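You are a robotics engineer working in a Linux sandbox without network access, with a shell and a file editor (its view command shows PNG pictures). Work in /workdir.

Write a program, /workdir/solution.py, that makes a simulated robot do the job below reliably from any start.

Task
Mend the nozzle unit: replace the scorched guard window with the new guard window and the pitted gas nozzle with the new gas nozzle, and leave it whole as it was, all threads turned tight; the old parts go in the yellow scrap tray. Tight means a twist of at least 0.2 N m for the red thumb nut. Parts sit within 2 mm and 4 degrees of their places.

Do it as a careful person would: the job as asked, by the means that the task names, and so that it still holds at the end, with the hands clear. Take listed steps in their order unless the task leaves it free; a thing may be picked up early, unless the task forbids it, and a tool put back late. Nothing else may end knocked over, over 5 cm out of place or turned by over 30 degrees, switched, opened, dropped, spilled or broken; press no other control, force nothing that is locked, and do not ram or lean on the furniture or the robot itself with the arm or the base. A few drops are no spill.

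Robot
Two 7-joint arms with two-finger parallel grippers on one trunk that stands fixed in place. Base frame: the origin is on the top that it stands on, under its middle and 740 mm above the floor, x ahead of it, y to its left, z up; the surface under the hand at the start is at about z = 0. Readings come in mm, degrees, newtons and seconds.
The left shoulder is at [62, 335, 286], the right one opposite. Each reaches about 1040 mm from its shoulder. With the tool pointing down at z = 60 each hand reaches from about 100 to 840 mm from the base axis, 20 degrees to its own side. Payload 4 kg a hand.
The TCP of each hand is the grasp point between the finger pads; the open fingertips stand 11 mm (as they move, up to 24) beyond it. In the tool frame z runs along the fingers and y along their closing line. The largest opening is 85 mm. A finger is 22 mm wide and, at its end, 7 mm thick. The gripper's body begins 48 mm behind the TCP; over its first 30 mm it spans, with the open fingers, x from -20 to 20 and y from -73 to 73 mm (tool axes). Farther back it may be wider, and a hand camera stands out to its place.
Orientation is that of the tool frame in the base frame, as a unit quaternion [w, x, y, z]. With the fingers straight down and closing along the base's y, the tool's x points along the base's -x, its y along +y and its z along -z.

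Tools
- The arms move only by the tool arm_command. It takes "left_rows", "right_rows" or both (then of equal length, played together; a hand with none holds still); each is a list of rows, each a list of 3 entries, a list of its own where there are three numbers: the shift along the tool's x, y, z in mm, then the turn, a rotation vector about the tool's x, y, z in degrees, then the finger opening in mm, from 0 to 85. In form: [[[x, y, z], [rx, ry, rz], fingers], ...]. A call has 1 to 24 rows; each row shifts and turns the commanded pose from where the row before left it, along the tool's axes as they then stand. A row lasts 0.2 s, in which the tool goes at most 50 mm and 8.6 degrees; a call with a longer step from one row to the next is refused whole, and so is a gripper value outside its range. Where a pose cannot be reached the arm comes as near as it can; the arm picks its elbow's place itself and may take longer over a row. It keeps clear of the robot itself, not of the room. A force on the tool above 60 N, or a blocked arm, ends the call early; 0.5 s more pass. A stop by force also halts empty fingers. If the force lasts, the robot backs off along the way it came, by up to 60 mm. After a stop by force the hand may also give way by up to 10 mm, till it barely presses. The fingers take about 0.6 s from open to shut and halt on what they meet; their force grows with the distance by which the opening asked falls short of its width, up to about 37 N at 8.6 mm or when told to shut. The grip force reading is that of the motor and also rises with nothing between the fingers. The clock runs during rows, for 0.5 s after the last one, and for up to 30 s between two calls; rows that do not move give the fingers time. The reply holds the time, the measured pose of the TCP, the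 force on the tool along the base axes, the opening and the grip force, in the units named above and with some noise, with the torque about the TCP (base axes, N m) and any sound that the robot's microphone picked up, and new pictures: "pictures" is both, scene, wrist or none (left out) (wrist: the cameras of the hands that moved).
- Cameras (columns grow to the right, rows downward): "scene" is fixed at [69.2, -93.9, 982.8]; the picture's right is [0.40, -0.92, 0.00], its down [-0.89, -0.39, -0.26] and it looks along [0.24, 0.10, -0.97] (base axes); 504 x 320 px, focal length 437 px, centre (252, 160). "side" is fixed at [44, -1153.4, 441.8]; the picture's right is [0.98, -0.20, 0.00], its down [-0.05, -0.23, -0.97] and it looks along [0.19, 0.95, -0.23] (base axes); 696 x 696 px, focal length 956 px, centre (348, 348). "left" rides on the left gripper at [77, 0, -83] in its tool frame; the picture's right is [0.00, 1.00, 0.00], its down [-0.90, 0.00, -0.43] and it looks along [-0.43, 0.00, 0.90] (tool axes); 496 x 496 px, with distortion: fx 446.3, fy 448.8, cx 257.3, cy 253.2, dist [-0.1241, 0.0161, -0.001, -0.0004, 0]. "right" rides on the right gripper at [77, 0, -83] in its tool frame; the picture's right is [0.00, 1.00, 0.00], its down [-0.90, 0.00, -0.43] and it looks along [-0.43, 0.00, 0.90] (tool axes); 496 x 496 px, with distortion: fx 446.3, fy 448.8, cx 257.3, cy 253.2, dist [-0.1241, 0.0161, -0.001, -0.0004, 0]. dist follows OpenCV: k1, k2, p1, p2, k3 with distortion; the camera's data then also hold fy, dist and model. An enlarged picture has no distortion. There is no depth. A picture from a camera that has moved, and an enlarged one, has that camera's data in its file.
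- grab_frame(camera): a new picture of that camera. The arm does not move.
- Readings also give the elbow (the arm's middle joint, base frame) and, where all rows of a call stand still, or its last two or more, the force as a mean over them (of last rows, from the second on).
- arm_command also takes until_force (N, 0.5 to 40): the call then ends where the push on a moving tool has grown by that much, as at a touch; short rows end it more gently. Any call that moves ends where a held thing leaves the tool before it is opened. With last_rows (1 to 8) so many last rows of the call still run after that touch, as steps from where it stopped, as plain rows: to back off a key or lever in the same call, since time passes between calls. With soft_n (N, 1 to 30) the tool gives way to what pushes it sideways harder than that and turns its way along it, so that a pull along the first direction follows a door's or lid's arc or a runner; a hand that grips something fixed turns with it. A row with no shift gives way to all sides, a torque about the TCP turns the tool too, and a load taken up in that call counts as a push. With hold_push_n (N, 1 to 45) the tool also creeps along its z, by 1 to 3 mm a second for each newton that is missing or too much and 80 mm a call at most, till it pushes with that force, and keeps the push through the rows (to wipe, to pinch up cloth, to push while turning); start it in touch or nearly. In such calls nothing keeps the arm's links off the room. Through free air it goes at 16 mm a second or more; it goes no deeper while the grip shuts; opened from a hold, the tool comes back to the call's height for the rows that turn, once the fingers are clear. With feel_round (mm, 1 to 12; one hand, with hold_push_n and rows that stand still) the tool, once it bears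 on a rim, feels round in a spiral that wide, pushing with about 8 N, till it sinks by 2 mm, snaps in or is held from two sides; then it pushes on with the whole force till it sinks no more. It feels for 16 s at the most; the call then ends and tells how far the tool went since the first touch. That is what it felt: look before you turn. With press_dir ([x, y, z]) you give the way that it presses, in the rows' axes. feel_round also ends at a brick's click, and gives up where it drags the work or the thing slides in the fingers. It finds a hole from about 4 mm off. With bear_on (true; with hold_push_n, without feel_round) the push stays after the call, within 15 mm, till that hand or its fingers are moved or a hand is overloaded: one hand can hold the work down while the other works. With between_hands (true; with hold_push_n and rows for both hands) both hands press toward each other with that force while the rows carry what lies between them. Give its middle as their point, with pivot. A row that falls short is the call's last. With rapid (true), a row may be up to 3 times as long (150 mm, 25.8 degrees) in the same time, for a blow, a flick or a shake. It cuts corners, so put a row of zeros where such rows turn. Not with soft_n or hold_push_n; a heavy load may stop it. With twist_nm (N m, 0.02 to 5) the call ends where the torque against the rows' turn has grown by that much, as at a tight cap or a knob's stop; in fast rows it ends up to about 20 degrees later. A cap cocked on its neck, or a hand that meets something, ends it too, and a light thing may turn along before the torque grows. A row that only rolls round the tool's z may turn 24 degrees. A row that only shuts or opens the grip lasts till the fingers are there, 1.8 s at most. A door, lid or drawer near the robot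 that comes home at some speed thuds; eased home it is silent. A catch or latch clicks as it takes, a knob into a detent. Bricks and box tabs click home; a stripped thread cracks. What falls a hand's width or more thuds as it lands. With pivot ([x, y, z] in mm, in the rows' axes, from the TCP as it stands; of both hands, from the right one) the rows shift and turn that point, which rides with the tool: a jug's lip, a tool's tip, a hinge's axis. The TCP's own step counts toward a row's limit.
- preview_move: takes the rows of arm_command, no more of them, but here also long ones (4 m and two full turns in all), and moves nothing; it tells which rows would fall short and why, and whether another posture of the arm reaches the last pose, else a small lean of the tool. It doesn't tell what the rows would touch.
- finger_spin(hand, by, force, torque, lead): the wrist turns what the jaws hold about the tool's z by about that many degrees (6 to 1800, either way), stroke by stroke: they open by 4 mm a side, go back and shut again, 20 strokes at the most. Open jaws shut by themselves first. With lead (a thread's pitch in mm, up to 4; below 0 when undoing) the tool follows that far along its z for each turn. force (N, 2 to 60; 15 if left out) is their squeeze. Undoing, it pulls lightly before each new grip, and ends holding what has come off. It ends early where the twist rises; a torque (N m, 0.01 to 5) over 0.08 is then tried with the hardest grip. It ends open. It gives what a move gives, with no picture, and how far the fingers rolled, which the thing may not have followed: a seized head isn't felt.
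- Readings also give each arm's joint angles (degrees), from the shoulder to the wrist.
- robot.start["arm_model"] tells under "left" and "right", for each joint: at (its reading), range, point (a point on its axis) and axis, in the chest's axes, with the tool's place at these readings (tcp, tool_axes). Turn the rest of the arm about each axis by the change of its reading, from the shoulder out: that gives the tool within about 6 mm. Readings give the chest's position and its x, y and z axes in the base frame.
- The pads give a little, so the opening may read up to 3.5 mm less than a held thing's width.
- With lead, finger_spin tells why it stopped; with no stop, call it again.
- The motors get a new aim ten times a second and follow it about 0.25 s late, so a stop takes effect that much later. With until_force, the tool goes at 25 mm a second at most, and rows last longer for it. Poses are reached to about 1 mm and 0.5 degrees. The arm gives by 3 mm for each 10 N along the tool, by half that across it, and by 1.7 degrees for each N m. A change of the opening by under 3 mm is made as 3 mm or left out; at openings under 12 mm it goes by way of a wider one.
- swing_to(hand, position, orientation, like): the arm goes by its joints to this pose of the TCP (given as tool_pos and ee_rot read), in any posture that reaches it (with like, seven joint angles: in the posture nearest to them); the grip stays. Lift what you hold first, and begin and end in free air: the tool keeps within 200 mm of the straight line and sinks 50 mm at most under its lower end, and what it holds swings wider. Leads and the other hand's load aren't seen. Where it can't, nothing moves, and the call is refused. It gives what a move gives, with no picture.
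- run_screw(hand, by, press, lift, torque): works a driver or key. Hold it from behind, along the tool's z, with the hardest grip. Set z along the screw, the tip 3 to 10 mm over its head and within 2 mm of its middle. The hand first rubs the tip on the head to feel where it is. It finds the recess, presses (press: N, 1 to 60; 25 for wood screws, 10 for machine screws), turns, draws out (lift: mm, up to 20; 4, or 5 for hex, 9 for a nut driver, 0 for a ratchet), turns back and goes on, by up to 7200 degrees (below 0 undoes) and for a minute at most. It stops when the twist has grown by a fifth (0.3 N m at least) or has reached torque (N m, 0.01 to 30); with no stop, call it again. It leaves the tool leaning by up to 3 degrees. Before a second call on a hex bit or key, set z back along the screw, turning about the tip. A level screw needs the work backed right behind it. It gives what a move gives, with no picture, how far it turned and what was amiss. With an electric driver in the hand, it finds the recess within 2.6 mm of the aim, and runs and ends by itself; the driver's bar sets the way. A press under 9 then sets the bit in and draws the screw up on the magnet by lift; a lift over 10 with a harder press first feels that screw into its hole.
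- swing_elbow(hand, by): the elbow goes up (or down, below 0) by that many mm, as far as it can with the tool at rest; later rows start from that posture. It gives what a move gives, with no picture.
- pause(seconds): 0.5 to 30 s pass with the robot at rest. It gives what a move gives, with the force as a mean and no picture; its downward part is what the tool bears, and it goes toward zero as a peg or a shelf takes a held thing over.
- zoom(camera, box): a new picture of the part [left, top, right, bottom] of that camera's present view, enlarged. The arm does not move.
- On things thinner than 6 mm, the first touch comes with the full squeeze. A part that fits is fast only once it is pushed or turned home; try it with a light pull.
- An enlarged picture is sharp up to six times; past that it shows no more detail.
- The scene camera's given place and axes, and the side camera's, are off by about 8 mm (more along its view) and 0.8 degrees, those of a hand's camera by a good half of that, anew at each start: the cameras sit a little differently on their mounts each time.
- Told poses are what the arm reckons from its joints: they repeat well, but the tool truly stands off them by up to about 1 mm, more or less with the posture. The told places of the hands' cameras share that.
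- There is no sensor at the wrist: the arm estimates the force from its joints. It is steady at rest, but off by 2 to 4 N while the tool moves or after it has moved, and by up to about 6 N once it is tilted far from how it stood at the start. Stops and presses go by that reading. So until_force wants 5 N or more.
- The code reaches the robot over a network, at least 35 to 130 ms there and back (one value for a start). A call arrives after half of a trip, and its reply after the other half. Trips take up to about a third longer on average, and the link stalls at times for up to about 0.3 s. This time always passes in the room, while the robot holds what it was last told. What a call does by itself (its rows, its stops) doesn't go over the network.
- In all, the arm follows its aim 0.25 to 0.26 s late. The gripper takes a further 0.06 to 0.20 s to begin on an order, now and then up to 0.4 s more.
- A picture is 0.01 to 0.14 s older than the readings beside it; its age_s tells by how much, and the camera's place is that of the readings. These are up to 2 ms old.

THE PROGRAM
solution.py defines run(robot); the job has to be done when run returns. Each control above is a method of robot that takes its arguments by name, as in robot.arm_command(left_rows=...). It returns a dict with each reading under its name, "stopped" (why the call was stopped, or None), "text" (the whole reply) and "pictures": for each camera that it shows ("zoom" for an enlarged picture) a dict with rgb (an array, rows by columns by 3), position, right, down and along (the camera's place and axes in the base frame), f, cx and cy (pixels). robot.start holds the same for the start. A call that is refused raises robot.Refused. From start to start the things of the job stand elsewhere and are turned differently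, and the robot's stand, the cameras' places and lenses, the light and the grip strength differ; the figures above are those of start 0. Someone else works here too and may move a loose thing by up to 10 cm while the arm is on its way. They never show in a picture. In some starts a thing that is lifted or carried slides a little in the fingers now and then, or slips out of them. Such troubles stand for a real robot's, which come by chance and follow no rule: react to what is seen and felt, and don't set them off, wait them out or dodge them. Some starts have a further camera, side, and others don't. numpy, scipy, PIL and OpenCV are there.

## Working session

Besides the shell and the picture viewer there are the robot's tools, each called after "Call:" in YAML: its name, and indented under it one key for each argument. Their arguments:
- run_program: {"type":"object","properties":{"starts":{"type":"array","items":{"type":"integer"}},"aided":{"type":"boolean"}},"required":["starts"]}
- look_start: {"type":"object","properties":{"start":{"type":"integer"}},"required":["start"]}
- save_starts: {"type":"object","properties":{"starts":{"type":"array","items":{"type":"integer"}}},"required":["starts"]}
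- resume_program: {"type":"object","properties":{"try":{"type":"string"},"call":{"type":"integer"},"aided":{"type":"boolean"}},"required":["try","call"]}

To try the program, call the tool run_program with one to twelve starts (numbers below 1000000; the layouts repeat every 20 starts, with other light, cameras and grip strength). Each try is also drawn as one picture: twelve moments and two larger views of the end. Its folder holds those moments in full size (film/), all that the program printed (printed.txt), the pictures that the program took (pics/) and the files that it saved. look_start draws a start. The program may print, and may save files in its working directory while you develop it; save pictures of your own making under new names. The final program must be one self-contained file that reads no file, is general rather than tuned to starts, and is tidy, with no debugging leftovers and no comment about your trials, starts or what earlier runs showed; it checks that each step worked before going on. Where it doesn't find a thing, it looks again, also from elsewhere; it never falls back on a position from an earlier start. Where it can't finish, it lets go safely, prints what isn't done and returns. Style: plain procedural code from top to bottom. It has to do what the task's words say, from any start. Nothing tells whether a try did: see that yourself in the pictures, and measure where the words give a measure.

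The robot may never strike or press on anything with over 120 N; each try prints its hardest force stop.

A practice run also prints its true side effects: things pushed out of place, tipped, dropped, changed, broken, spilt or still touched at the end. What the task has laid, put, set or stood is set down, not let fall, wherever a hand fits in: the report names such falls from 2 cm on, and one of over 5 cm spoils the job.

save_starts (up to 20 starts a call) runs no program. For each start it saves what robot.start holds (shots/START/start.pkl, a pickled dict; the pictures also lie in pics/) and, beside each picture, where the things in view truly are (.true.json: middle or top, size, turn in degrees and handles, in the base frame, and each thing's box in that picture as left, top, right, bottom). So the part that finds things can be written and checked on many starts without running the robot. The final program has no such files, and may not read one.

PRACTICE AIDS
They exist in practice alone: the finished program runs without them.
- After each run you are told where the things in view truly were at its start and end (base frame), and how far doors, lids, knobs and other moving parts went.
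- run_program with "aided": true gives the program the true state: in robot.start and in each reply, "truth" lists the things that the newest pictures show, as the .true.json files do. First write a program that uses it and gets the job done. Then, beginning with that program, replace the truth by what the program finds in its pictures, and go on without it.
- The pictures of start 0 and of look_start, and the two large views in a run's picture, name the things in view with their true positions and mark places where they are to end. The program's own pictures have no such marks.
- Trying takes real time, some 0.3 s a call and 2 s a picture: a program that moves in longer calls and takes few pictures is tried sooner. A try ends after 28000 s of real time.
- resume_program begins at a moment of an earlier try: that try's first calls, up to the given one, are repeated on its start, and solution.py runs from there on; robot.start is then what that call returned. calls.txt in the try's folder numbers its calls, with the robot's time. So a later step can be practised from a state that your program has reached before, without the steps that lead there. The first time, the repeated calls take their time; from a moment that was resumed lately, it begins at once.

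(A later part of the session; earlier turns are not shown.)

```bash
cd /workdir && cat dev/g.sh; cat dev/t33.py | head -30; for s in 922 927 928; do echo == $s; ls runs/042_start$s/pics | tr '\n' ' ' | cut -c1-3000; echo; done; sed -n 265,320p runs/042_start928/calls.txt
```

```text
#!/bin/bash
awk -v a=${2:-0} -v b=${3:-9999} '$1>=a && $1<=b' /workdir/runs/$1/log.txt | grep 'spot shot\|-> [a-z]*_clear True\|PRINT\|hold_push\|STOP\|-> hover\|-> approach\|-> pick True\|preview\|Error' | grep -v "leaflet\|be gripped" | sed 's/arm_comma//; s/ Tz.*el [-0-9,]* / /; s/  */ /g; s/cpu.*//; s/STOP.*/STOP/' | cut -c1-140
exec(open('/workdir/dev/off.py').read())
ims=[]
for a in sys.argv[1:]:
    run,n=a.split(':'); s=[s for s in load_shots(run) if s['n']<=int(n)][-1]; shot=restore(s)
    pts=np.vstack([apply(T,sharp_edges(sh,apply(inv(T),shot['T'][None,:3,3])[0],4)[0]) for sh,T in bodies(['leaflet'])])
    im=draw(shot,pts); cv2.putText(im,f"{run}:{s['n']}",(5,20),0,.6,(255,0,255),2); ims.append(im)
save(ims,3)
== 922
000_left.json 000_left.png 000_right.json 000_right.png 000_scene.json 000_scene.png 000_side.json 000_side.png 011_scene.json 011_scene.png 016_left.json 016_left.png 020_left.json 020_left.png 024_left.json 024_left.png 034_right.json 034_right.png 038_right.json 038_right.png 042_right.json 042_right.png 047_right.json 047_right.png 049_right.json 049_right.png 052_right.json 052_right.png 101_right.json 101_right.png 106_right.json 106_right.png 112_right.json 112_right.png 114_right.json 114_right.png 116_right.json 116_right.png 160_right.json 160_right.png 166_right.json 166_right.png 170_right.json 170_right.png 172_right.json 172_right.png 175_right.json 175_right.png 178_right.json 178_right.png 182_right.json 182_right.png 188_right.json 188_right.png 192_right.json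 192_right.png 194_right.json 194_right.png 196_right.json 196_right.png 200_right.json 200_right.png 204_right.json 204_right.png 208_right.json 208_right.png 210_right.json 210_right.png 212_right.json 212_right.png 216_right.json 216_right.png 219_right.json 219_right.png 225_right.json 225_right.png 229_right.json 229_right.png 231_right.json 231_right.png 233_right.json 233_right.png 236_right.json 236_right.png 241_right.json 241_right.png 246_right.json 246_right.png 250_right.json 250_right.png 252_right.json 252_right.png 254_right.json 254_right.png 258_right.json 258_right.png 261_right.json 261_right.png 266_right.json 266_right.png 271_right.json 271_right.png 273_right.json 273_right.png 275_right.json 275_right.png 278_right.json 278_right.png 281_right.json 281_right.png 286_right.json 286_right.png 291_right.json 291_right.png 293_right.json 293_right.png 295_right.json 295_right.png 298_right.json 298_right.png 301_right.json 301_right.png 307_right.json 307_right.png 311_right.json 311_right.png 313_right.json 313_right.png 315_right.json 315_right.png 318_right.json 318_right.png 321_right.json 321_right.png 327_right.json 327_right.png 331_right.json 331_right.png 333_right.json 333_right.png 335_right.json 335_right.png 338_right.json 338_right.png 346_right.json 346_right.png 349_right.json 349_right.png 352_right.json 352_right.png 355_right.json 355_right.png 358_right.json 358_right.png 362_right.json 362_right.png 366_right.json 366_right.png 368_right.json 368_right.png 370_right.json 370_right.png 373_right.json 373_right.png 376_right.json 376_right.png 382_right.json 382_right.png 386_right.json 386_right.png 388_right.json 388_right.png 390_right.json 390_right.png 393_right.json 393_right.png 396_right.json 396_right.png 441_right.json 441_right.png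 445_right.json 445_right.png 447_right.json 447_right.png 450_right.json 450_right.png 453_right.json 453_right.png 457_right.json 457_right.png 502_right.json 502_right.png 505_right.json 505_right.png 508_right.json 508_right.png 511_right.json 511_right.png 

== 927
000_left.json 000_left.png 000_right.json 000_right.png 000_scene.json 000_scene.png 000_side.json 000_side.png 009_scene.json 009_scene.png 014_right.json 014_right.png 023_left.json 023_left.png 027_left.json 027_left.png 031_left.json 031_left.png 041_right.json 041_right.png 045_right.json 045_right.png 049_right.json 049_right.png 054_right.json 054_right.png 056_right.json 056_right.png 059_right.json 059_right.png 107_right.json 107_right.png 112_right.json 112_right.png 118_right.json 118_right.png 120_right.json 120_right.png 122_right.json 122_right.png 168_right.json 168_right.png 173_right.json 173_right.png 177_right.json 177_right.png 180_right.json 180_right.png 182_right.json 182_right.png 185_right.json 185_right.png 190_right.json 190_right.png 196_right.json 196_right.png 205_left.json 205_left.png 207_left.json 207_left.png 209_left.json 209_left.png 212_left.json 212_left.png 215_left.json 215_left.png 219_left.json 219_left.png 224_left.json 224_left.png 233_right.json 233_right.png 235_right.json 235_right.png 237_right.json 237_right.png 240_right.json 240_right.png 245_right.json 245_right.png 250_right.json 250_right.png 254_right.json 254_right.png 256_right.json 256_right.png 258_right.json 258_right.png 262_right.json 262_right.png 265_right.json 265_right.png 270_right.json 270_right.png 278_left.json 278_left.png 282_left.json 282_left.png 284_left.json 284_left.png 286_left.json 286_left.png 289_left.json 289_left.png 293_left.json 293_left.png 298_left.json 298_left.png 307_right.json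 307_right.png 309_right.json 309_right.png 311_right.json 311_right.png 314_right.json 314_right.png 317_right.json 317_right.png 323_right.json 323_right.png 327_right.json 327_right.png 331_right.json 331_right.png 333_right.json 333_right.png 335_right.json 335_right.png 338_right.json 338_right.png 341_right.json 341_right.png 347_right.json 347_right.png 351_right.json 351_right.png 353_right.json 353_right.png 355_right.json 355_right.png 358_right.json 358_right.png 366_right.json 366_right.png 369_right.json 369_right.png 372_right.json 372_right.png 375_right.json 375_right.png 378_right.json 378_right.png 381_right.json 381_right.png 385_right.json 385_right.png 388_right.json 388_right.png 390_right.json 390_right.png 393_right.json 393_right.png 397_right.json 397_right.png 402_right.json 402_right.png 406_right.json 406_right.png 408_right.json 408_right.png 410_right.json 410_right.png 414_right.json 414_right.png 417_right.json 417_right.png 463_right.json 463_right.png 467_right.json 467_right.png 469_right.json 469_right.png 471_right.json 471_right.png 474_right.json 474_right.png 478_right.json 478_right.png 524_right.json 524_right.png 527_right.json 527_right.png 530_right.json 530_right.png 533_right.json 533_right.png 

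== 928
000_left.json 000_left.png 000_right.json 000_right.png 000_scene.json 000_scene.png 000_side.json 000_side.png 011_scene.json 011_scene.png 016_left.json 016_left.png 020_left.json 020_left.png 024_left.json 024_left.png 032_right.json 032_right.png 036_right.json 036_right.png 040_right.json 040_right.png 045_right.json 045_right.png 047_right.json 047_right.png 050_right.json 050_right.png 099_right.json 099_right.png 105_right.json 105_right.png 111_right.json 111_right.png 113_right.json 113_right.png 115_right.json 115_right.png 160_right.json 160_right.png 165_right.json 165_right.png 176_left.json 176_left.png 178_left.json 178_left.png 180_left.json 180_left.png 183_left.json 183_left.png 188_left.json 188_left.png 193_left.json 193_left.png 197_left.json 197_left.png 199_left.json 199_left.png 202_left.json 202_left.png 205_left.json 205_left.png 208_left.json 208_left.png 214_left.json 214_left.png 218_left.json 218_left.png 220_left.json 220_left.png 222_left.json 222_left.png 225_left.json 225_left.png 230_left.json 230_left.png 235_left.json 235_left.png 243_right.json 243_right.png 245_right.json 245_right.png 247_right.json 247_right.png 250_right.json 250_right.png 254_right.json 254_right.png 259_right.json 259_right.png 266_left.json 266_left.png 268_left.json 268_left.png 270_left.json 270_left.png 273_left.json 273_left.png 276_left.json 276_left.png 281_left.json 281_left.png 286_left.json 286_left.png 288_left.json 288_left.png 290_left.json 290_left.png 293_left.json 293_left.png 296_left.json 296_left.png 302_left.json 302_left.png 306_left.json 306_left.png 308_left.json 308_left.png 310_left.json 310_left.png 313_left.json 313_left.png 316_left.json 316_left.png 322_left.json 322_left.png 326_left.json 326_left.png 328_left.json 328_left.png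 330_left.json 330_left.png 333_left.json 333_left.png 340_left.json 340_left.png 348_right.json 348_right.png 351_right.json 351_right.png 354_right.json 354_right.png 358_right.json 358_right.png 361_right.json 361_right.png 365_right.json 365_right.png 367_right.json 367_right.png 369_right.json 369_right.png 372_right.json 372_right.png 376_right.json 376_right.png 382_right.json 382_right.png 386_right.json 386_right.png 388_right.json 388_right.png 390_right.json 390_right.png 393_right.json 393_right.png 396_right.json 396_right.png 444_right.json 444_right.png 448_right.json 448_right.png 450_right.json 450_right.png 452_right.json 452_right.png 455_right.json 455_right.png 459_right.json 459_right.png 504_right.json 504_right.png 507_right.json 507_right.png 510_right.json 510_right.png 513_right.json 513_right.png 

265 489.4 s arm_command
266 490.2 s arm_command
267 493.0 s arm_command
268 493.8 s arm_command
269 495.2 s arm_command
270 496.3 s arm_command
271 497.1 s arm_command
272 498.1 s preview_move
273 501.4 s arm_command
274 502.2 s arm_command
275 504.1 s arm_command
276 506.2 s arm_command
277 507.2 s arm_command
278 508.8 s arm_command
279 509.6 s arm_command
280 511.1 s arm_command
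281 511.2 s preview_move
282 513.7 s arm_command
283 514.5 s arm_command
284 516.1 s arm_command
285 517.0 s arm_command
286 518.5 s arm_command
287 519.3 s arm_command
288 521.3 s arm_command
289 522.3 s arm_command
290 523.2 s arm_command
291 523.8 s preview_move
292 527.0 s arm_command
293 528.2 s arm_command
294 529.6 s arm_command
295 529.9 s preview_move
296 531.3 s arm_command
297 532.1 s arm_command
298 549.7 s preview_move
299 555.9 s arm_command
300 558.1 s arm_command
301 559.8 s swing_to
302 560.0 s preview_move
303 564.6 s arm_command
304 565.5 s arm_command
305 566.5 s preview_move
306 570.3 s arm_command
307 571.2 s arm_command
308 572.6 s preview_move
309 575.2 s arm_command
310 576.0 s arm_command
311 578.1 s preview_move
312 581.3 s arm_command
313 582.1 s arm_command
314 584.1 s preview_move
315 585.5 s arm_command
316 586.3 s arm_command
317 589.3 s arm_command
318 589.5 s preview_move
319 593.7 s arm_command
320 594.5 s arm_command
```

```bash
cd /workdir && cat > dev/t50.py <<'E'
import sys, json, cv2, numpy as np, glob
rows=[]
for s,ns in (("922",(335,338,346,349)),("927",(355,358,366,369)),("928",(330,333,340,348))):
    ims=[]
    for n in ns:
        f=glob.glob(f"runs/042_start{s}/pics/{n:03d}_*.png")[0]
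        j=json.load(open(f[:-3]+"json"))
        im=cv2.resize(cv2.imread(f),(330,330))
        cv2.putText(im,f"{s}:{n} "+str([round(v) for v in j.get('position',[0,0,0])]),(4,16),0,.5,(255,0,255),1)
        ims.append(im)
    rows.append(np.hstack(ims))
cv2.imwrite("dev/a.png",np.vstack(rows))
E
python3 dev/t50.py; for s in 922 927; do echo == $s; done; sed -n 290,310p runs/042_start922/calls.txt | tr '\n' ';'; echo; sed -n 308,330p runs/042_start927/calls.txt | tr '\n' ';'; echo; for d in runs/0[0-3][0-9]_start*; do grep -H "slipped\|slid in" $d/printed.txt 2>/dev/null; done | grep "runs/02[0-9]\|runs/035\|runs/01" | sed 's/printed.txt://; s/runs\///' | cut -c1-90 | head -60
```

```text
== 922
== 927
290 486.3 s arm_command;291 487.9 s arm_command;292 488.7 s arm_command;293 490.1 s arm_command;294 490.9 s arm_command;295 493.0 s arm_command;296 493.9 s arm_command;297 494.7 s arm_command;298 495.4 s preview_move;299 498.9 s arm_command;300 500.1 s arm_command;301 501.4 s arm_command;302 501.6 s preview_move;303 503.0 s arm_command;304 503.8 s arm_command;305 509.2 s preview_move;306 511.8 s arm_command;307 512.5 s arm_command;308 513.4 s preview_move;309 516.9 s arm_command;310 517.7 s arm_command;
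308 562.5 s arm_command;309 564.0 s arm_command;310 564.9 s arm_command;311 566.3 s arm_command;312 567.0 s arm_command;313 569.0 s arm_command;314 570.0 s arm_command;315 570.8 s arm_command;316 571.4 s preview_move;317 577.0 s arm_command;318 578.1 s arm_command;319 579.5 s arm_command;320 579.7 s preview_move;321 581.1 s arm_command;322 581.9 s arm_command;323 582.2 s preview_move;324 585.3 s arm_command;325 586.0 s arm_command;326 587.0 s preview_move;327 588.9 s arm_command;328 589.7 s arm_command;329 591.0 s preview_move;330 592.4 s arm_command;
010_start16/[173] the old nozzle slipped out of the fingers
010_start8/[344] the retainer slipped out of the fingers
011_start16/[331] the retainer slipped out of the fingers
011_start17/[145] the retainer slipped out of the fingers
011_start4/[144] the retainer slipped out of the fingers
011_start4/[160] the retainer slipped out of the fingers
012_start0/[263] the block slipped out of the fingers
012_start0/[302] the new nozzle slipped out of the fingers
012_start0/[365] the first nut slipped out of the fingers
012_start1/[130] the second nut slipped out of the fingers
012_start1/[189] the old nozzle slipped out of the fingers
012_start10/[150] the retainer slipped out of the fingers
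012_start11/[194] the block slipped out of the fingers
012_start11/[242] the old window slipped out of the fingers
012_start11/[333] the new nozzle slipped out of the fingers
012_start11/[445] the second nut slipped out of the fingers
012_start2/[78] the first nut slipped out of the fingers
012_start2/[205] the old nozzle slipped out of the fingers
012_start2/[244] the block slipped out of the fingers
012_start2/[338] the block slipped out of the fingers
012_start3/[146] the retainer slipped out of the fingers
012_start3/[164] the retainer slipped out of the fingers
012_start3/[199] the old nozzle slid in the fingers and is gripped anew
012_start3/[295] the block slipped out of the fingers
012_start3/[375] the first nut slipped out of the fingers
012_start3/[538] the second nut slipped out of the fingers
013_start12/[149] the retainer slipped out of the fingers
013_start12/[193] the retainer slipped out of the fingers
013_start13/[150] the retainer slipped out of the fingers
013_start13/[191] the retainer slipped out of the fingers
013_start13/[236] the retainer slipped out of the fingers
013_start13/[278] the retainer slipped out of the fingers
013_start13/[323] the retainer slipped out of the fingers
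013_start13/[455] the retainer slipped out of the fingers
013_start4/[149] the retainer slipped out of the fingers
013_start4/[194] the retainer slipped out of the fingers
013_start5/[77] the first nut slipped out of the fingers
013_start6/[150] the retainer slipped out of the fingers
013_start7/[151] the retainer slipped out of the fingers
013_start8/[78] the first nut slipped out of the fingers
013_start9/[148] the retainer slipped out of the fingers
014_start0/[78] the first nut slipped out of the fingers
014_start0/[177] the second nut slipped out of the fingers
014_start0/[227] the first nut slipped out of the fingers
014_start0/[358] the second nut slipped out of the fingers
014_start13/[77] the first nut slipped out of the fingers
014_start13/[172] the second nut slipped out of the fingers
014_start13/[258] the first nut slipped out of the fingers
014_start16/[78] the first nut slipped out of the fingers
014_start16/[367] the second nut slipped out of the fingers
014_start2/[77] the first nut slipped out of the fingers
014_start2/[175] the second nut slipped out of the fingers
014_start3/[76] the first nut slipped out of the fingers
014_start3/[174] the second nut slipped out of the fingers
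014_start3/[242] the first nut slipped out of the fingers
014_start3/[323] the second nut slipped out of the fingers
014_start5/[79] the first nut slipped out of the fingers
014_start5/[174] the second nut slipped out of the fingers
014_start5/[243] the first nut slipped out of the fingers
014_start5/[368] the second nut slipped out of the fingers
```

View /workdir/dev/a.png

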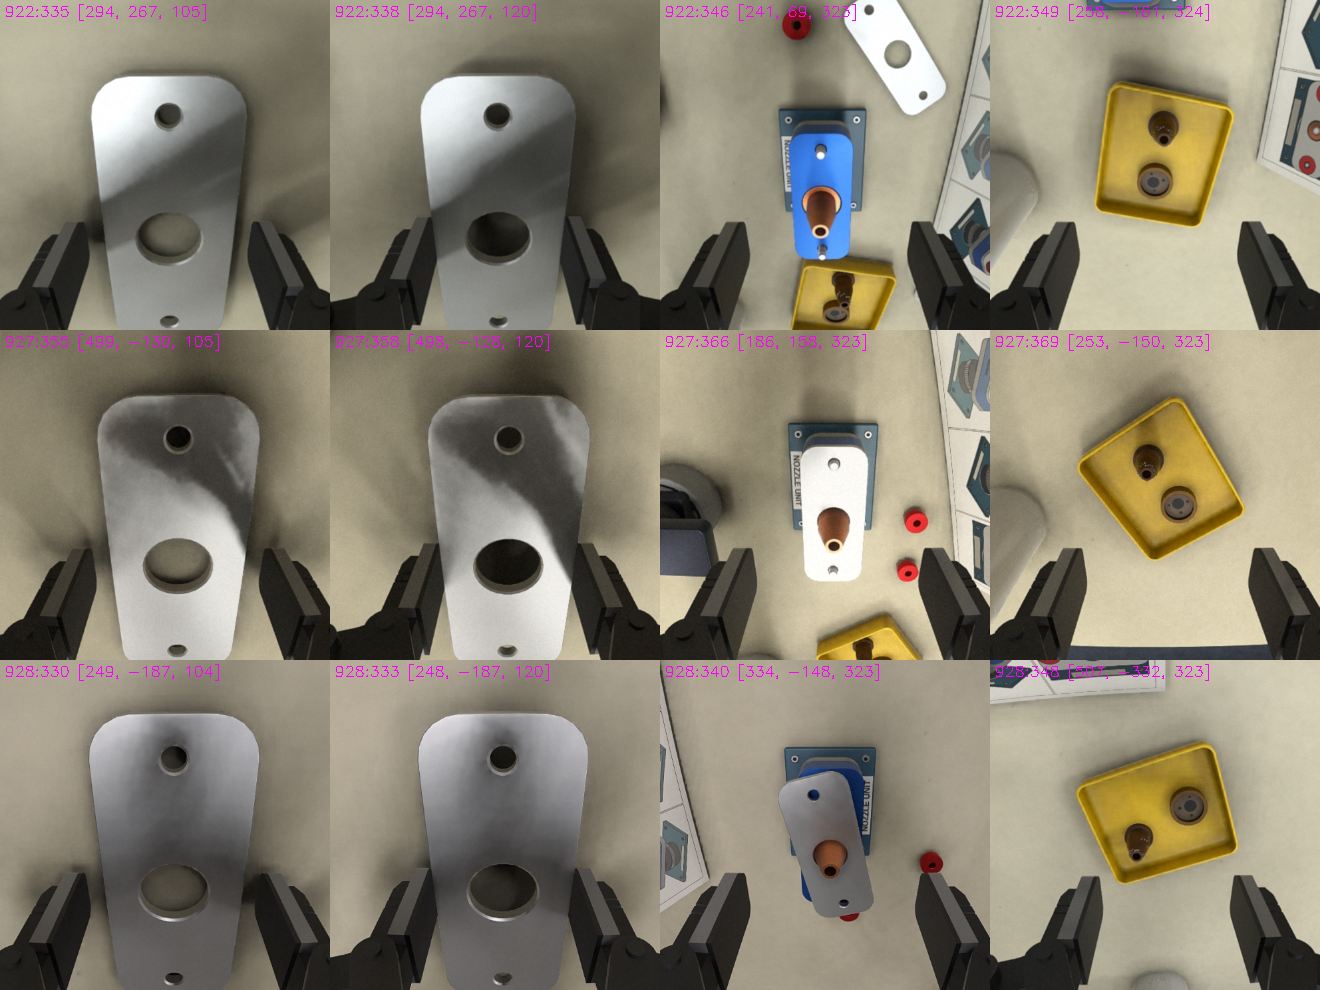

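```bash
cd /workdir && head -20 dev/inj_f.py; ls dev/inj*; for d in runs/0*_start*; do if [ -f $d/solution.py ] && ! grep -q "INJ\|inj_\|_inj\|forced\|RESUME" $d/solution.py; then n=$(grep -c "done: " $d/printed.txt); echo "$(basename $d) steps=$n $(grep -A3 'slipped\|slid in' $d/printed.txt | grep 'slipped\|slid in\|done:' | sed 's/ out of the fingers//; s/ in the fingers and is gripped anew//; s/^\[[0-9]*\] //' | head -4 | tr '\n' '|')"; fi; done | awk '{split($1,a,"_"); c[a[1]]++; if (NF>2) print} END {for (k in c) printf "%s:%d ", k, c[k]}' | cut -c1-170 | tail -50
```

```text
# ================= development only: lets parts fall beside the unit's foot, to exercise the recovery
_bring = bring
def look_round(name): find(name)
def bring(name, destination):
    rng = np.random.default_rng(int(abs(where("stand")[0, 3] * 1000)) + _N[0])
    try:
        if on_stud(name): _bring(name, "aside")
        if name not in places or places[name][2, 2] < 0.99: return
        if not any(pick(name, "aside", m) for m in range(3)): return
        r = {"nut": 13.5, "nozzle": 17, "window": 21}[kind(name)]; maps = margin_maps()
        for _ in range(12):
            at = where("stand") @ pose(rng.uniform(-60, 60), rng.choice([-1, 1]) * (27 + r + rng.uniform(-5, 4)), 128)
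            tools = at @ spins(name, 15) @ inv(now["in hand"])
            costs = pose_costs(now["hand"], tools, hand_points(name), maps)
            if np.isfinite(costs.min()) and travel(tools[costs.argmin()]): break
        T = where(name); z = [0, 0, 0]; h = now["hand"]
        now["robot"].arm_command(**{h + "_rows": [[z, z, reading("opening") + 10]] * 5})
        now["robot"].arm_command(**{h + "_rows": [[z, z, 0]]})
        raise Slipped
dev/inj.py
dev/inj_b.py
dev/inj_f.py
dev/inj_n.py
dev/inj_r.py
010_start16 steps=1 the old nozzle slipped|not done: old nozzle to tray, block to aside, old window to tray, new window to unit, block to unit, new nozzle to unit, retain
010_start8 steps=0 the retainer slipped|
011_start16 steps=0 the retainer slipped|
011_start17 steps=0 the retainer slipped|
011_start4 steps=0 the retainer slipped|the retainer slipped|
018_start307 steps=0 the retainer slipped|the retainer slipped|the retainer slipped|
018_start308 steps=0 the block slid|the retainer slipped|
018_start311 steps=0 the second nut slipped|
018_start312 steps=0 the new nozzle slipped|
026_start413 steps=13 the retainer slipped|done: retainer to aside|done: old nozzle to tray|done: block to aside|
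026_start416 steps=13 the old nozzle slipped|done: old nozzle to tray|the block slipped|the block slipped|
027_start505 steps=0 the retainer slipped|the retainer slipped|the retainer slipped|the new nozzle slipped|
027_start508 steps=0 the retainer slipped|the retainer slipped|
027_start510 steps=0 the block slipped|
027_start513 steps=0 the retainer slipped|the new nozzle slipped|the retainer slipped|the first nut slipped|
027_start514 steps=0 the retainer slipped|
028_start519 steps=0 the new nozzle slid|
028_start520 steps=0 the retainer slipped|
028_start523 steps=0 the retainer slipped|
034_start316 steps=1 the second nut slipped|not done: the last look into the tray|
035_start706 steps=13 the retainer slipped|done: retainer to unit|done: first nut to unit|done: second nut to unit|
035_start708 steps=4 the old nozzle slipped|
035_start716 steps=13 the old window slipped|done: old window to tray|done: new window to unit|done: block to unit|
036_start708 steps=0 the old nozzle slipped|
037_start803 steps=0 the new nozzle slipped|the new window slipped|the first nut slipped|the new window slipped|
037_start805 steps=0 the new nozzle slipped|the new window slipped|the first nut slipped|the new nozzle slipped|
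037_start808 steps=0 the new nozzle slipped|the new window slipped|the first nut slipped|the new nozzle slipped|
037_start809 steps=0 the new nozzle slipped|the new window slipped|the first nut slipped|the first nut slipped|
038_start803 steps=1 the new nozzle slipped|the new window slipped|the first nut slipped|the new nozzle slipped|
038_start805 steps=0 the new nozzle slipped|the new window slipped|the first nut slipped|the new nozzle slipped|
038_start807 steps=0 the new nozzle slipped|the new window slipped|the first nut slipped|the new nozzle slipped|
038_start809 steps=0 the new nozzle slipped|the new window slipped|the first nut slipped|the new nozzle slipped|
038_start812 steps=0 the new nozzle slipped|the first nut slipped|the new nozzle slipped|the new window slipped|
038_start816 steps=1 the new nozzle slipped|the first nut slipped|the new nozzle slipped|
042_start922 steps=13 the old nozzle slid|done: old nozzle to tray|done: block to aside|done: old window to tray|
042_start927 steps=13 the retainer slipped|done: retainer to unit|done: first nut to unit|done: second nut to unit|
042_start928 steps=13 the retainer slipped|done: retainer to unit|done: first nut to unit|done: second nut to unit|
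020:1 011:12 002:1 030:1 021:1 003:1 040:1 031:1 022:1 004:1 041:1 023:1 005:3 042:12 033:1 024:1 006:12 034:1 025:1 007:2 035:12 026:12 008:4 036:1 027:12 018:12 009:4 0
```

Call:
run_program:
  starts: [929,930,931,932,933,934,935,936,937,938,939,940]
  aided: false

```text
start 929: the program ran to its end; ended at 808 s after 418 calls; force stops 0; side effects: none; picture: runs/043_start929/film.png
truly, at the start (base frame, mm): new guard window middle [386.0, 109.0, 7.0], turned 110.0 degrees; cross jet block middle [285.0, 130.0, 79.0], turned -90.0 degrees; new gas nozzle middle [206.0, 133.0, 24.0], turned 128.0 degrees; nozzle retainer middle [285.0, 130.0, 95.0], turned -90.0 degrees; red thumb nut middle [285.0, 182.0, 106.0], turned -90.0 degrees; red thumb nut middle [285.0, 78.0, 106.0], turned -90.0 degrees; pitted gas nozzle middle [285.0, 130.0, 110.0], turned -90.0 degrees; yellow scrap tray top [219.0, -173.0, 4.0], turned -89.0 degrees; nozzle unit leaflet middle [550.0, 197.0, 133.0], turned -91.0 degrees; yellow scrap tray middle [219.0, -173.0, 15.0], turned -89.0 degrees
truly, at the end (base frame, mm): new guard window middle [285.0, 130.0, 69.0], turned 99.0 degrees; cross jet block middle [285.0, 130.0, 79.0], turned -90.0 degrees; new gas nozzle middle [285.0, 130.0, 110.0], turned 138.0 degrees; nozzle retainer middle [285.0, 130.0, 95.0], turned -90.0 degrees; red thumb nut middle [285.0, 182.0, 106.0], turned -62.0 degrees; red thumb nut middle [285.0, 78.0, 106.0], turned 39.0 degrees; scorched guard window middle [218.0, -142.0, 11.0], turned -119.0 degrees; pitted gas nozzle middle [217.0, -203.0, 28.0], turned -118.0 degrees; yellow scrap tray top [219.0, -173.0, 4.0], turned -89.0 degrees
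done: first nut to aside
done: second nut to aside
done: retainer to aside
done: old nozzle to tray
done: block to aside
done: old window to tray
done: new window to unit
done: block to unit
done: new nozzle to unit
done: retainer to unit
done: first nut to unit
done: second nut to unit
done: the unit is mended and the old parts lie in the tray

start 930: the program ran to its end; ended at 812 s after 414 calls; force stops 0; side effects: none; picture: runs/043_start930/film.png
truly, at the start (base frame, mm): new guard window middle [346.0, 202.0, 7.0], turned 69.0 degrees; cross jet block middle [335.0, -20.0, 79.0], turned -90.0 degrees; new gas nozzle middle [266.0, 268.0, 24.0], turned 83.0 degrees; nozzle retainer middle [335.0, -20.0, 95.0], turned -90.0 degrees; red thumb nut middle [335.0, 32.0, 106.0], turned -90.0 degrees; red thumb nut middle [335.0, -72.0, 106.0], turned -90.0 degrees; pitted gas nozzle middle [335.0, -20.0, 110.0], turned -90.0 degrees; yellow scrap tray top [289.0, -261.0, 4.0], turned -102.0 degrees; nozzle unit leaflet middle [569.0, -115.0, 133.0], turned -104.0 degrees; yellow scrap tray middle [289.0, -261.0, 15.0], turned -102.0 degrees
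truly, at the end (base frame, mm): new guard window middle [335.0, -20.0, 69.0], turned 70.0 degrees; cross jet block middle [335.0, -20.0, 79.0], turned -90.0 degrees; new gas nozzle middle [335.0, -20.0, 110.0], turned 84.0 degrees; nozzle retainer middle [335.0, -19.0, 95.0], turned -90.0 degrees; red thumb nut middle [335.0, 32.0, 106.0], turned -24.0 degrees; red thumb nut middle [335.0, -72.0, 106.0], turned 89.0 degrees; scorched guard window middle [284.0, -290.0, 11.0], turned -113.0 degrees; pitted gas nozzle middle [291.0, -231.0, 28.0], turned -84.0 degrees; yellow scrap tray top [289.0, -261.0, 4.0], turned -102.0 degrees
done: first nut to aside
done: second nut to aside
done: retainer to aside
done: old nozzle to tray
done: block to aside
done: old window to tray
done: new window to unit
done: block to unit
done: new nozzle to unit
done: retainer to unit
done: first nut to unit
done: second nut to unit
done: the unit is mended and the old parts lie in the tray

start 931: the program ran to its end; ended at 861 s after 453 calls; force stops 0; side effects: none; picture: runs/043_start931/film.png
truly, at the start (base frame, mm): new guard window middle [340.0, 134.0, 7.0], turned -92.0 degrees; cross jet block middle [335.0, -20.0, 79.0], turned -90.0 degrees; new gas nozzle middle [278.0, 182.0, 24.0], turned 93.0 degrees; nozzle retainer middle [335.0, -20.0, 95.0], turned -90.0 degrees; red thumb nut middle [335.0, 32.0, 106.0], turned -90.0 degrees; red thumb nut middle [335.0, -72.0, 106.0], turned -90.0 degrees; pitted gas nozzle middle [335.0, -20.0, 110.0], turned -90.0 degrees; yellow scrap tray top [217.0, -262.0, 4.0], turned -112.0 degrees; nozzle unit leaflet middle [535.0, -113.0, 133.0], turned -93.0 degrees; yellow scrap tray middle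 [217.0, -262.0, 15.0], turned -112.0 degrees
truly, at the end (base frame, mm): new guard window middle [335.0, -20.0, 69.0], turned -93.0 degrees; cross jet block middle [335.0, -20.0, 79.0], turned -90.0 degrees; new gas nozzle middle [335.0, -20.0, 110.0], turned 92.0 degrees; nozzle retainer middle [335.0, -20.0, 95.0], turned -90.0 degrees; red thumb nut middle [335.0, 32.0, 106.0], turned 66.0 degrees; red thumb nut middle [335.0, -72.0, 106.0], turned -12.0 degrees; scorched guard window middle [203.0, -293.0, 11.0], turned -102.0 degrees; pitted gas nozzle middle [227.0, -229.0, 28.0], turned -142.0 degrees; yellow scrap tray top [217.0, -263.0, 4.0], turned -112.0 degrees
done: first nut to aside
done: second nut to aside
done: retainer to aside
done: old nozzle to tray
done: block to aside
done: old window to tray
done: new window to unit
done: block to unit
done: new nozzle to unit
done: retainer to unit
done: first nut to unit
done: second nut to unit
done: the unit is mended and the old parts lie in the tray

start 932: the program ran to its end; ended at 820 s after 422 calls; force stops 0; side effects: none; picture: runs/043_start932/film.png
truly, at the start (base frame, mm): new guard window middle [304.0, 87.0, 7.0], turned 147.0 degrees; cross jet block middle [335.0, -20.0, 79.0], turned -90.0 degrees; new gas nozzle middle [267.0, 271.0, 24.0], turned 33.0 degrees; nozzle retainer middle [335.0, -20.0, 95.0], turned -90.0 degrees; red thumb nut middle [335.0, 32.0, 106.0], turned -90.0 degrees; red thumb nut middle [335.0, -72.0, 106.0], turned -90.0 degrees; pitted gas nozzle middle [335.0, -20.0, 110.0], turned -90.0 degrees; yellow scrap tray top [237.0, -243.0, 4.0], turned -61.0 degrees; nozzle unit leaflet middle [593.0, -17.0, 133.0],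 turned -82.0 degrees; yellow scrap tray middle [237.0, -243.0, 15.0], turned -61.0 degrees
truly, at the end (base frame, mm): new guard window middle [335.0, -20.0, 69.0], turned 147.0 degrees; cross jet block middle [335.0, -20.0, 79.0], turned -90.0 degrees; new gas nozzle middle [335.0, -20.0, 110.0], turned 13.0 degrees; nozzle retainer middle [335.0, -19.0, 95.0], turned -90.0 degrees; red thumb nut middle [335.0, 32.0, 106.0], turned -69.0 degrees; red thumb nut middle [335.0, -72.0, 106.0], turned 13.0 degrees; scorched guard window middle [254.0, -271.0, 11.0], turned -90.0 degrees; pitted gas nozzle middle [214.0, -211.0, 28.0], turned -91.0 degrees; yellow scrap tray top [237.0, -243.0, 4.0], turned -61.0 degrees
done: first nut to aside
done: second nut to aside
done: retainer to aside
done: old nozzle to tray
done: block to aside
done: old window to tray
done: new window to unit
done: block to unit
done: new nozzle to unit
done: retainer to unit
done: first nut to unit
done: second nut to unit
done: the unit is mended and the old parts lie in the tray

start 933: the program ran to its end; ended at 775 s after 413 calls; force stops 0; side effects: none; picture: runs/043_start933/film.png
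truly, at the start (base frame, mm): new guard window middle [373.0, 220.0, 7.0], turned -35.0 degrees; cross jet block middle [335.0, -20.0, 79.0], turned -90.0 degrees; new gas nozzle middle [176.0, 5.0, 24.0], turned 25.0 degrees; nozzle retainer middle [335.0, -20.0, 95.0], turned -90.0 degrees; red thumb nut middle [335.0, 32.0, 106.0], turned -90.0 degrees; red thumb nut middle [335.0, -72.0, 106.0], turned -90.0 degrees; pitted gas nozzle middle [335.0, -20.0, 110.0], turned -90.0 degrees; yellow scrap tray top [311.0, -257.0, 4.0], turned -78.0 degrees; nozzle unit leaflet middle [564.0, -130.0, 133.0], turned -91.0 degrees; yellow scrap tray middle [311.0, -257.0, 15.0], turned -78.0 degrees
truly, at the end (base frame, mm): new guard window middle [335.0, -20.0, 69.0], turned -35.0 degrees; cross jet block middle [335.0, -20.0, 79.0], turned -90.0 degrees; new gas nozzle middle [335.0, -20.0, 110.0], turned 26.0 degrees; nozzle retainer middle [335.0, -20.0, 95.0], turned -90.0 degrees; red thumb nut middle [335.0, 32.0, 106.0], turned 59.0 degrees; red thumb nut middle [335.0, -72.0, 106.0], turned -29.0 degrees; scorched guard window middle [317.0, -288.0, 11.0], turned -59.0 degrees; pitted gas nozzle middle [300.0, -225.0, 28.0], turned -109.0 degrees; yellow scrap tray top [311.0, -257.0, 4.0], turned -78.0 degrees
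done: first nut to aside
done: second nut to aside
done: retainer to aside
done: old nozzle to tray
done: block to aside
done: old window to tray
done: new window to unit
done: block to unit
done: new nozzle to unit
done: retainer to unit
done: first nut to unit
done: second nut to unit
done: the unit is mended and the old parts lie in the tray

start 934: the program ran to its end; ended at 817 s after 432 calls; force stops 0; side effects: none; picture: runs/043_start934/film.png
truly, at the start (base frame, mm): new guard window middle [263.0, 293.0, 7.0], turned -178.0 degrees; cross jet block middle [285.0, -20.0, 79.0], turned -90.0 degrees; new gas nozzle middle [161.0, -17.0, 24.0], turned -37.0 degrees; nozzle retainer middle [285.0, -20.0, 95.0], turned -90.0 degrees; red thumb nut middle [285.0, 32.0, 106.0], turned -90.0 degrees; red thumb nut middle [285.0, -72.0, 106.0], turned -90.0 degrees; pitted gas nozzle middle [285.0, -20.0, 110.0], turned -90.0 degrees; yellow scrap tray top [421.0, -304.0, 4.0], turned -127.0 degrees; nozzle unit leaflet middle [489.0, 86.0, 133.0], turned -72.0 degrees; yellow scrap tray middle [421.0, -304.0, 15.0], turned -127.0 degrees
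truly, at the end (base frame, mm): new guard window middle [285.0, -20.0, 69.0], turned -179.0 degrees; cross jet block middle [285.0, -20.0, 79.0], turned -90.0 degrees; new gas nozzle middle [286.0, -20.0, 110.0], turned -37.0 degrees; nozzle retainer middle [285.0, -20.0, 95.0], turned -90.0 degrees; red thumb nut middle [285.0, 32.0, 106.0], turned -13.0 degrees; red thumb nut middle [285.0, -72.0, 106.0], turned -2.0 degrees; scorched guard window middle [402.0, -327.0, 11.0], turned -107.0 degrees; pitted gas nozzle middle [439.0, -277.0, 28.0], turned -97.0 degrees; yellow scrap tray top [421.0, -304.0, 4.0], turned -127.0 degrees
done: first nut to aside
done: second nut to aside
done: retainer to aside
done: old nozzle to tray
done: block to aside
done: old window to tray
done: new window to unit
done: block to unit
done: new nozzle to unit
done: retainer to unit
done: first nut to unit
done: second nut to unit
done: the unit is mended and the old parts lie in the tray

start 935: the program ran to its end; ended at 913 s after 433 calls; force stops 0; side effects: none; picture: runs/043_start935/film.png
truly, at the start (base frame, mm): new guard window middle [334.0, 212.0, 7.0], turned 12.0 degrees; cross jet block middle [285.0, 30.0, 79.0], turned -90.0 degrees; new gas nozzle middle [222.0, 164.0, 24.0], turned 85.0 degrees; nozzle retainer middle [285.0, 30.0, 95.0], turned -90.0 degrees; red thumb nut middle [285.0, 82.0, 106.0], turned -90.0 degrees; red thumb nut middle [285.0, -22.0, 106.0], turned -90.0 degrees; pitted gas nozzle middle [285.0, 30.0, 110.0], turned -90.0 degrees; yellow scrap tray top [283.0, -185.0, 4.0], turned -76.0 degrees; nozzle unit leaflet middle [544.0, -51.0, 133.0], turned -80.0 degrees; yellow scrap tray middle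 [283.0, -185.0, 15.0], turned -76.0 degrees
truly, at the end (base frame, mm): new guard window middle [285.0, 30.0, 69.0], turned 12.0 degrees; cross jet block middle [285.0, 30.0, 79.0], turned -90.0 degrees; new gas nozzle middle [285.0, 31.0, 110.0], turned 85.0 degrees; nozzle retainer middle [285.0, 31.0, 95.0], turned -90.0 degrees; red thumb nut middle [285.0, 82.0, 106.0], turned -4.0 degrees; red thumb nut middle [285.0, -22.0, 106.0], turned -94.0 degrees; scorched guard window middle [290.0, -217.0, 11.0], turned -56.0 degrees; pitted gas nozzle middle [273.0, -151.0, 28.0], turned -56.0 degrees; yellow scrap tray top [283.0, -186.0, 4.0], turned -76.0 degrees
done: first nut to aside
done: second nut to aside
done: retainer to aside
done: old nozzle to tray
done: block to aside
done: old window to tray
done: new window to unit
done: block to unit
done: new nozzle to unit
done: retainer to unit
done: first nut to unit
done: second nut to unit
done: the unit is mended and the old parts lie in the tray

start 936: the program ran to its end; ended at 950 s after 464 calls; force stops 0; side effects: none; picture: runs/043_start936/film.png
truly, at the start (base frame, mm): new guard window middle [120.0, -1.0, 7.0], turned -2.0 degrees; cross jet block middle [235.0, -120.0, 79.0], turned -90.0 degrees; new gas nozzle middle [130.0, 112.0, 24.0], turned 63.0 degrees; nozzle retainer middle [235.0, -120.0, 95.0], turned -90.0 degrees; red thumb nut middle [235.0, -68.0, 106.0], turned -90.0 degrees; red thumb nut middle [235.0, -172.0, 106.0], turned -90.0 degrees; pitted gas nozzle middle [235.0, -120.0, 110.0], turned -90.0 degrees; yellow scrap tray top [215.0, -416.0, 4.0], turned -76.0 degrees; nozzle unit leaflet middle [430.0, -103.0, 133.0], turned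 -86.0 degrees; bracket leaflet middle [841.0, -120.0, 133.0], turned 90.0 degrees; yellow scrap tray middle [215.0, -416.0, 15.0], turned -76.0 degrees
truly, at the end (base frame, mm): new guard window middle [236.0, -120.0, 69.0], turned 78.0 degrees; cross jet block middle [235.0, -120.0, 79.0], turned -90.0 degrees; new gas nozzle middle [235.0, -120.0, 110.0], turned 63.0 degrees; nozzle retainer middle [235.0, -120.0, 95.0], turned -90.0 degrees; red thumb nut middle [235.0, -68.0, 106.0], turned 108.0 degrees; red thumb nut middle [235.0, -172.0, 106.0], turned 61.0 degrees; scorched guard window middle [223.0, -449.0, 11.0], turned 124.0 degrees; pitted gas nozzle middle [208.0, -386.0, 28.0], turned -126.0 degrees; yellow scrap tray top [215.0, -416.0, 4.0], turned -76.0 degrees
done: first nut to aside
done: second nut to aside
done: retainer to aside
done: old nozzle to tray
done: block to aside
done: old window to tray
done: new window to unit
done: block to unit
done: new nozzle to unit
done: retainer to unit
the first nut slipped out of the fingers
done: first nut to unit
done: second nut to unit
done: the unit is mended and the old parts lie in the tray

start 937: the program ran to its end; ended at 810 s after 430 calls; force stops 0; side effects: none; picture: runs/043_start937/film.png
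truly, at the start (base frame, mm): new guard window middle [334.0, 212.0, 7.0], turned -83.0 degrees; cross jet block middle [335.0, -20.0, 79.0], turned -90.0 degrees; new gas nozzle middle [243.0, -40.0, 24.0], turned 138.0 degrees; nozzle retainer middle [335.0, -20.0, 95.0], turned -90.0 degrees; red thumb nut middle [335.0, 32.0, 106.0], turned -90.0 degrees; red thumb nut middle [335.0, -72.0, 106.0], turned -90.0 degrees; pitted gas nozzle middle [335.0, -20.0, 110.0], turned -90.0 degrees; yellow scrap tray top [222.0, -286.0, 4.0], turned -71.0 degrees; nozzle unit leaflet middle [565.0, -78.0, 133.0], turned -85.0 degrees; yellow scrap tray middle [222.0, -286.0, 15.0], turned -71.0 degrees
truly, at the end (base frame, mm): new guard window middle [335.0, -20.0, 69.0], turned -83.0 degrees; cross jet block middle [335.0, -20.0, 79.0], turned -90.0 degrees; new gas nozzle middle [335.0, -20.0, 110.0], turned 153.0 degrees; nozzle retainer middle [335.0, -19.0, 95.0], turned -90.0 degrees; red thumb nut middle [335.0, 32.0, 106.0], turned 27.0 degrees; red thumb nut middle [335.0, -72.0, 106.0], turned -32.0 degrees; scorched guard window middle [233.0, -316.0, 11.0], turned -92.0 degrees; pitted gas nozzle middle [210.0, -255.0, 28.0], turned -101.0 degrees; yellow scrap tray top [222.0, -286.0, 4.0], turned -71.0 degrees
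done: first nut to aside
done: second nut to aside
done: retainer to aside
done: old nozzle to tray
done: block to aside
done: old window to tray
done: new window to unit
done: block to unit
done: new nozzle to unit
done: retainer to unit
done: first nut to unit
done: second nut to unit
done: the unit is mended and the old parts lie in the tray

start 938: the program ran to its end; ended at 836 s after 422 calls; force stops 0; side effects: none; picture: runs/043_start938/film.png
truly, at the start (base frame, mm): new guard window middle [457.0, 127.0, 7.0], turned -73.0 degrees; cross jet block middle [335.0, -20.0, 79.0], turned -90.0 degrees; new gas nozzle middle [308.0, 253.0, 24.0], turned 2.0 degrees; nozzle retainer middle [335.0, -20.0, 95.0], turned -90.0 degrees; red thumb nut middle [335.0, 32.0, 106.0], turned -90.0 degrees; red thumb nut middle [335.0, -72.0, 106.0], turned -90.0 degrees; pitted gas nozzle middle [335.0, -20.0, 110.0], turned -90.0 degrees; yellow scrap tray top [308.0, -188.0, 4.0], turned 88.0 degrees; nozzle unit leaflet middle [552.0, -143.0, 133.0], turned -84.0 degrees; yellow scrap tray middle [308.0, -188.0, 15.0], turned 88.0 degrees
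truly, at the end (base frame, mm): new guard window middle [335.0, -20.0, 69.0], turned -68.0 degrees; cross jet block middle [335.0, -20.0, 79.0], turned -90.0 degrees; new gas nozzle middle [335.0, -20.0, 110.0], turned 2.0 degrees; nozzle retainer middle [335.0, -19.0, 95.0], turned -90.0 degrees; red thumb nut middle [335.0, 32.0, 106.0], turned 90.0 degrees; red thumb nut middle [335.0, -72.0, 106.0], turned -29.0 degrees; scorched guard window middle [307.0, -220.0, 11.0], turned -102.0 degrees; pitted gas nozzle middle [304.0, -154.0, 28.0], turned -51.0 degrees; yellow scrap tray top [308.0, -188.0, 4.0], turned 88.0 degrees
done: first nut to aside
done: second nut to aside
done: retainer to aside
done: old nozzle to tray
done: block to aside
done: old window to tray
done: new window to unit
done: block to unit
done: new nozzle to unit
done: retainer to unit
done: first nut to unit
done: second nut to unit
done: the unit is mended and the old parts lie in the tray

start 939: the program ran to its end; ended at 866 s after 466 calls; force stops 0; side effects: none; picture: runs/043_start939/film.png
truly, at the start (base frame, mm): new guard window middle [166.0, -6.0, 7.0], turned -96.0 degrees; cross jet block middle [285.0, -20.0, 79.0], turned -90.0 degrees; new gas nozzle middle [358.0, 70.0, 24.0], turned 73.0 degrees; nozzle retainer middle [285.0, -20.0, 95.0], turned -90.0 degrees; red thumb nut middle [285.0, 32.0, 106.0], turned -90.0 degrees; red thumb nut middle [285.0, -72.0, 106.0], turned -90.0 degrees; pitted gas nozzle middle [285.0, -20.0, 110.0], turned -90.0 degrees; yellow scrap tray top [217.0, -331.0, 4.0], turned -119.0 degrees; nozzle unit leaflet middle [551.0, 12.0, 133.0], turned -81.0 degrees; yellow scrap tray middle [217.0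, -331.0, 15.0], turned -119.0 degrees
truly, at the end (base frame, mm): new guard window middle [285.0, -20.0, 69.0], turned -107.0 degrees; cross jet block middle [285.0, -20.0, 79.0], turned -90.0 degrees; new gas nozzle middle [285.0, -20.0, 110.0], turned 73.0 degrees; nozzle retainer middle [285.0, -19.0, 95.0], turned -90.0 degrees; red thumb nut middle [285.0, 32.0, 106.0], turned 49.0 degrees; red thumb nut middle [285.0, -72.0, 106.0], turned -30.0 degrees; scorched guard window middle [202.0, -360.0, 11.0], turned -89.0 degrees; pitted gas nozzle middle [225.0, -301.0, 28.0], turned -140.0 degrees; yellow scrap tray top [217.0, -331.0, 4.0], turned -119.0 degrees
done: first nut to aside
done: second nut to aside
done: retainer to aside
done: old nozzle to tray
done: block to aside
done: old window to tray
done: new window to unit
done: block to unit
done: new nozzle to unit
done: retainer to unit
done: first nut to unit
done: second nut to unit
done: the unit is mended and the old parts lie in the tray

start 940: the program ran to its end; ended at 1154 s after 632 calls; force stops 0; side effects: none; picture: runs/043_start940/film.png
truly, at the start (base frame, mm): new guard window middle [378.0, 48.0, 7.0], turned -26.0 degrees; cross jet block middle [285.0, -20.0, 79.0], turned -90.0 degrees; new gas nozzle middle [288.0, 184.0, 24.0], turned -98.0 degrees; nozzle retainer middle [285.0, -20.0, 95.0], turned -90.0 degrees; red thumb nut middle [285.0, 32.0, 106.0], turned -90.0 degrees; red thumb nut middle [285.0, -72.0, 106.0], turned -90.0 degrees; pitted gas nozzle middle [285.0, -20.0, 110.0], turned -90.0 degrees; yellow scrap tray top [267.0, -229.0, 4.0], turned -108.0 degrees; nozzle unit leaflet middle [548.0, -19.0, 133.0], turned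 -82.0 degrees; yellow scrap tray middle [267.0, -229.0, 15.0], turned -108.0 degrees
truly, at the end (base frame, mm): new guard window middle [285.0, -20.0, 69.0], turned -26.0 degrees; cross jet block middle [285.0, -20.0, 79.0], turned -90.0 degrees; new gas nozzle middle [285.0, -20.0, 110.0], turned 135.0 degrees; nozzle retainer middle [285.0, -20.0, 95.0], turned -90.0 degrees; red thumb nut middle [285.0, 32.0, 106.0], turned -94.0 degrees; red thumb nut middle [285.0, -72.0, 106.0], turned -1.0 degrees; scorched guard window middle [259.0, -256.0, 11.0], turned -109.0 degrees; pitted gas nozzle middle [277.0, -195.0, 28.0], turned -89.0 degrees; yellow scrap tray top [267.0, -229.0, 4.0], turned -108.0 degrees
done: first nut to aside
done: second nut to aside
done: retainer to aside
done: old nozzle to tray
done: block to aside
done: old window to tray
done: new window to unit
done: block to unit
the new nozzle slipped out of the fingers
the new nozzle slipped out of the fingers
done: new nozzle to unit
the retainer slipped out of the fingers
the retainer could not be gripped where it lay and was shifted
done: retainer to unit
done: first nut to unit
done: second nut to unit
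done: the unit is mended and the old parts lie in the tray
```

View /workdir/runs/043_start940/film.png

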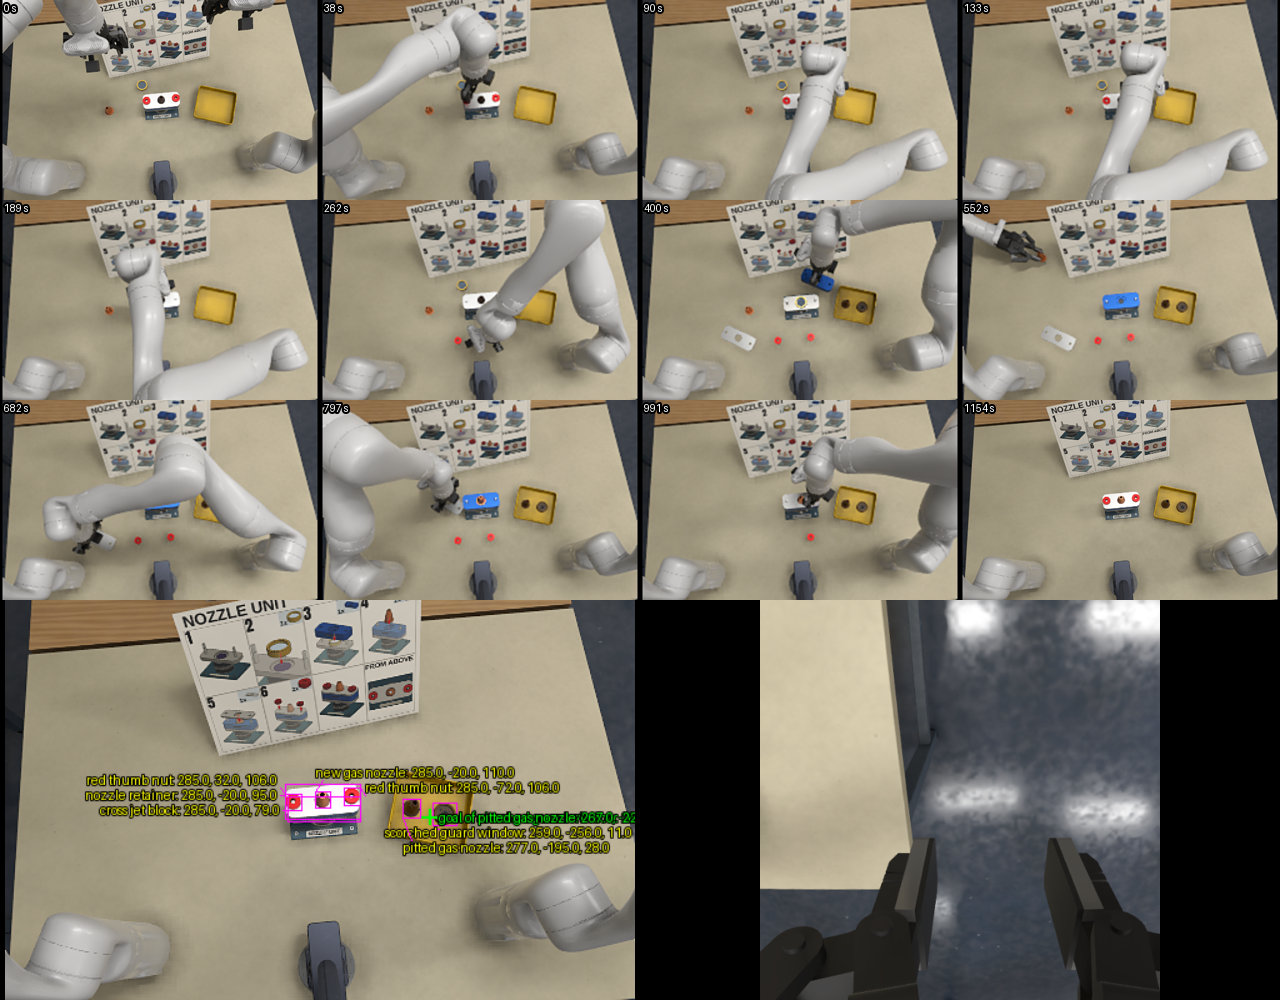

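```bash
cd /workdir; cmp solution.py dev/final_v9.py && cmp solution.py runs/043_start940/solution.py && echo "solution.py is the one that was tried"; grep -l "slipped" runs/04[23]_start*/printed.txt | wc -l; grep -h "slipped\|slid in" runs/04[23]_start*/printed.txt | sort | uniq -c; grep -c "the unit is mended" runs/04[23]_start*/printed.txt | awk -F: '{s+=$2} END {print s}'
```

```text
solution.py is the one that was tried
5
      1 the first nut slipped out of the fingers
      2 the new nozzle slipped out of the fingers
      1 the old nozzle slid in the fingers and is gripped anew
      4 the retainer slipped out of the fingers
24
```

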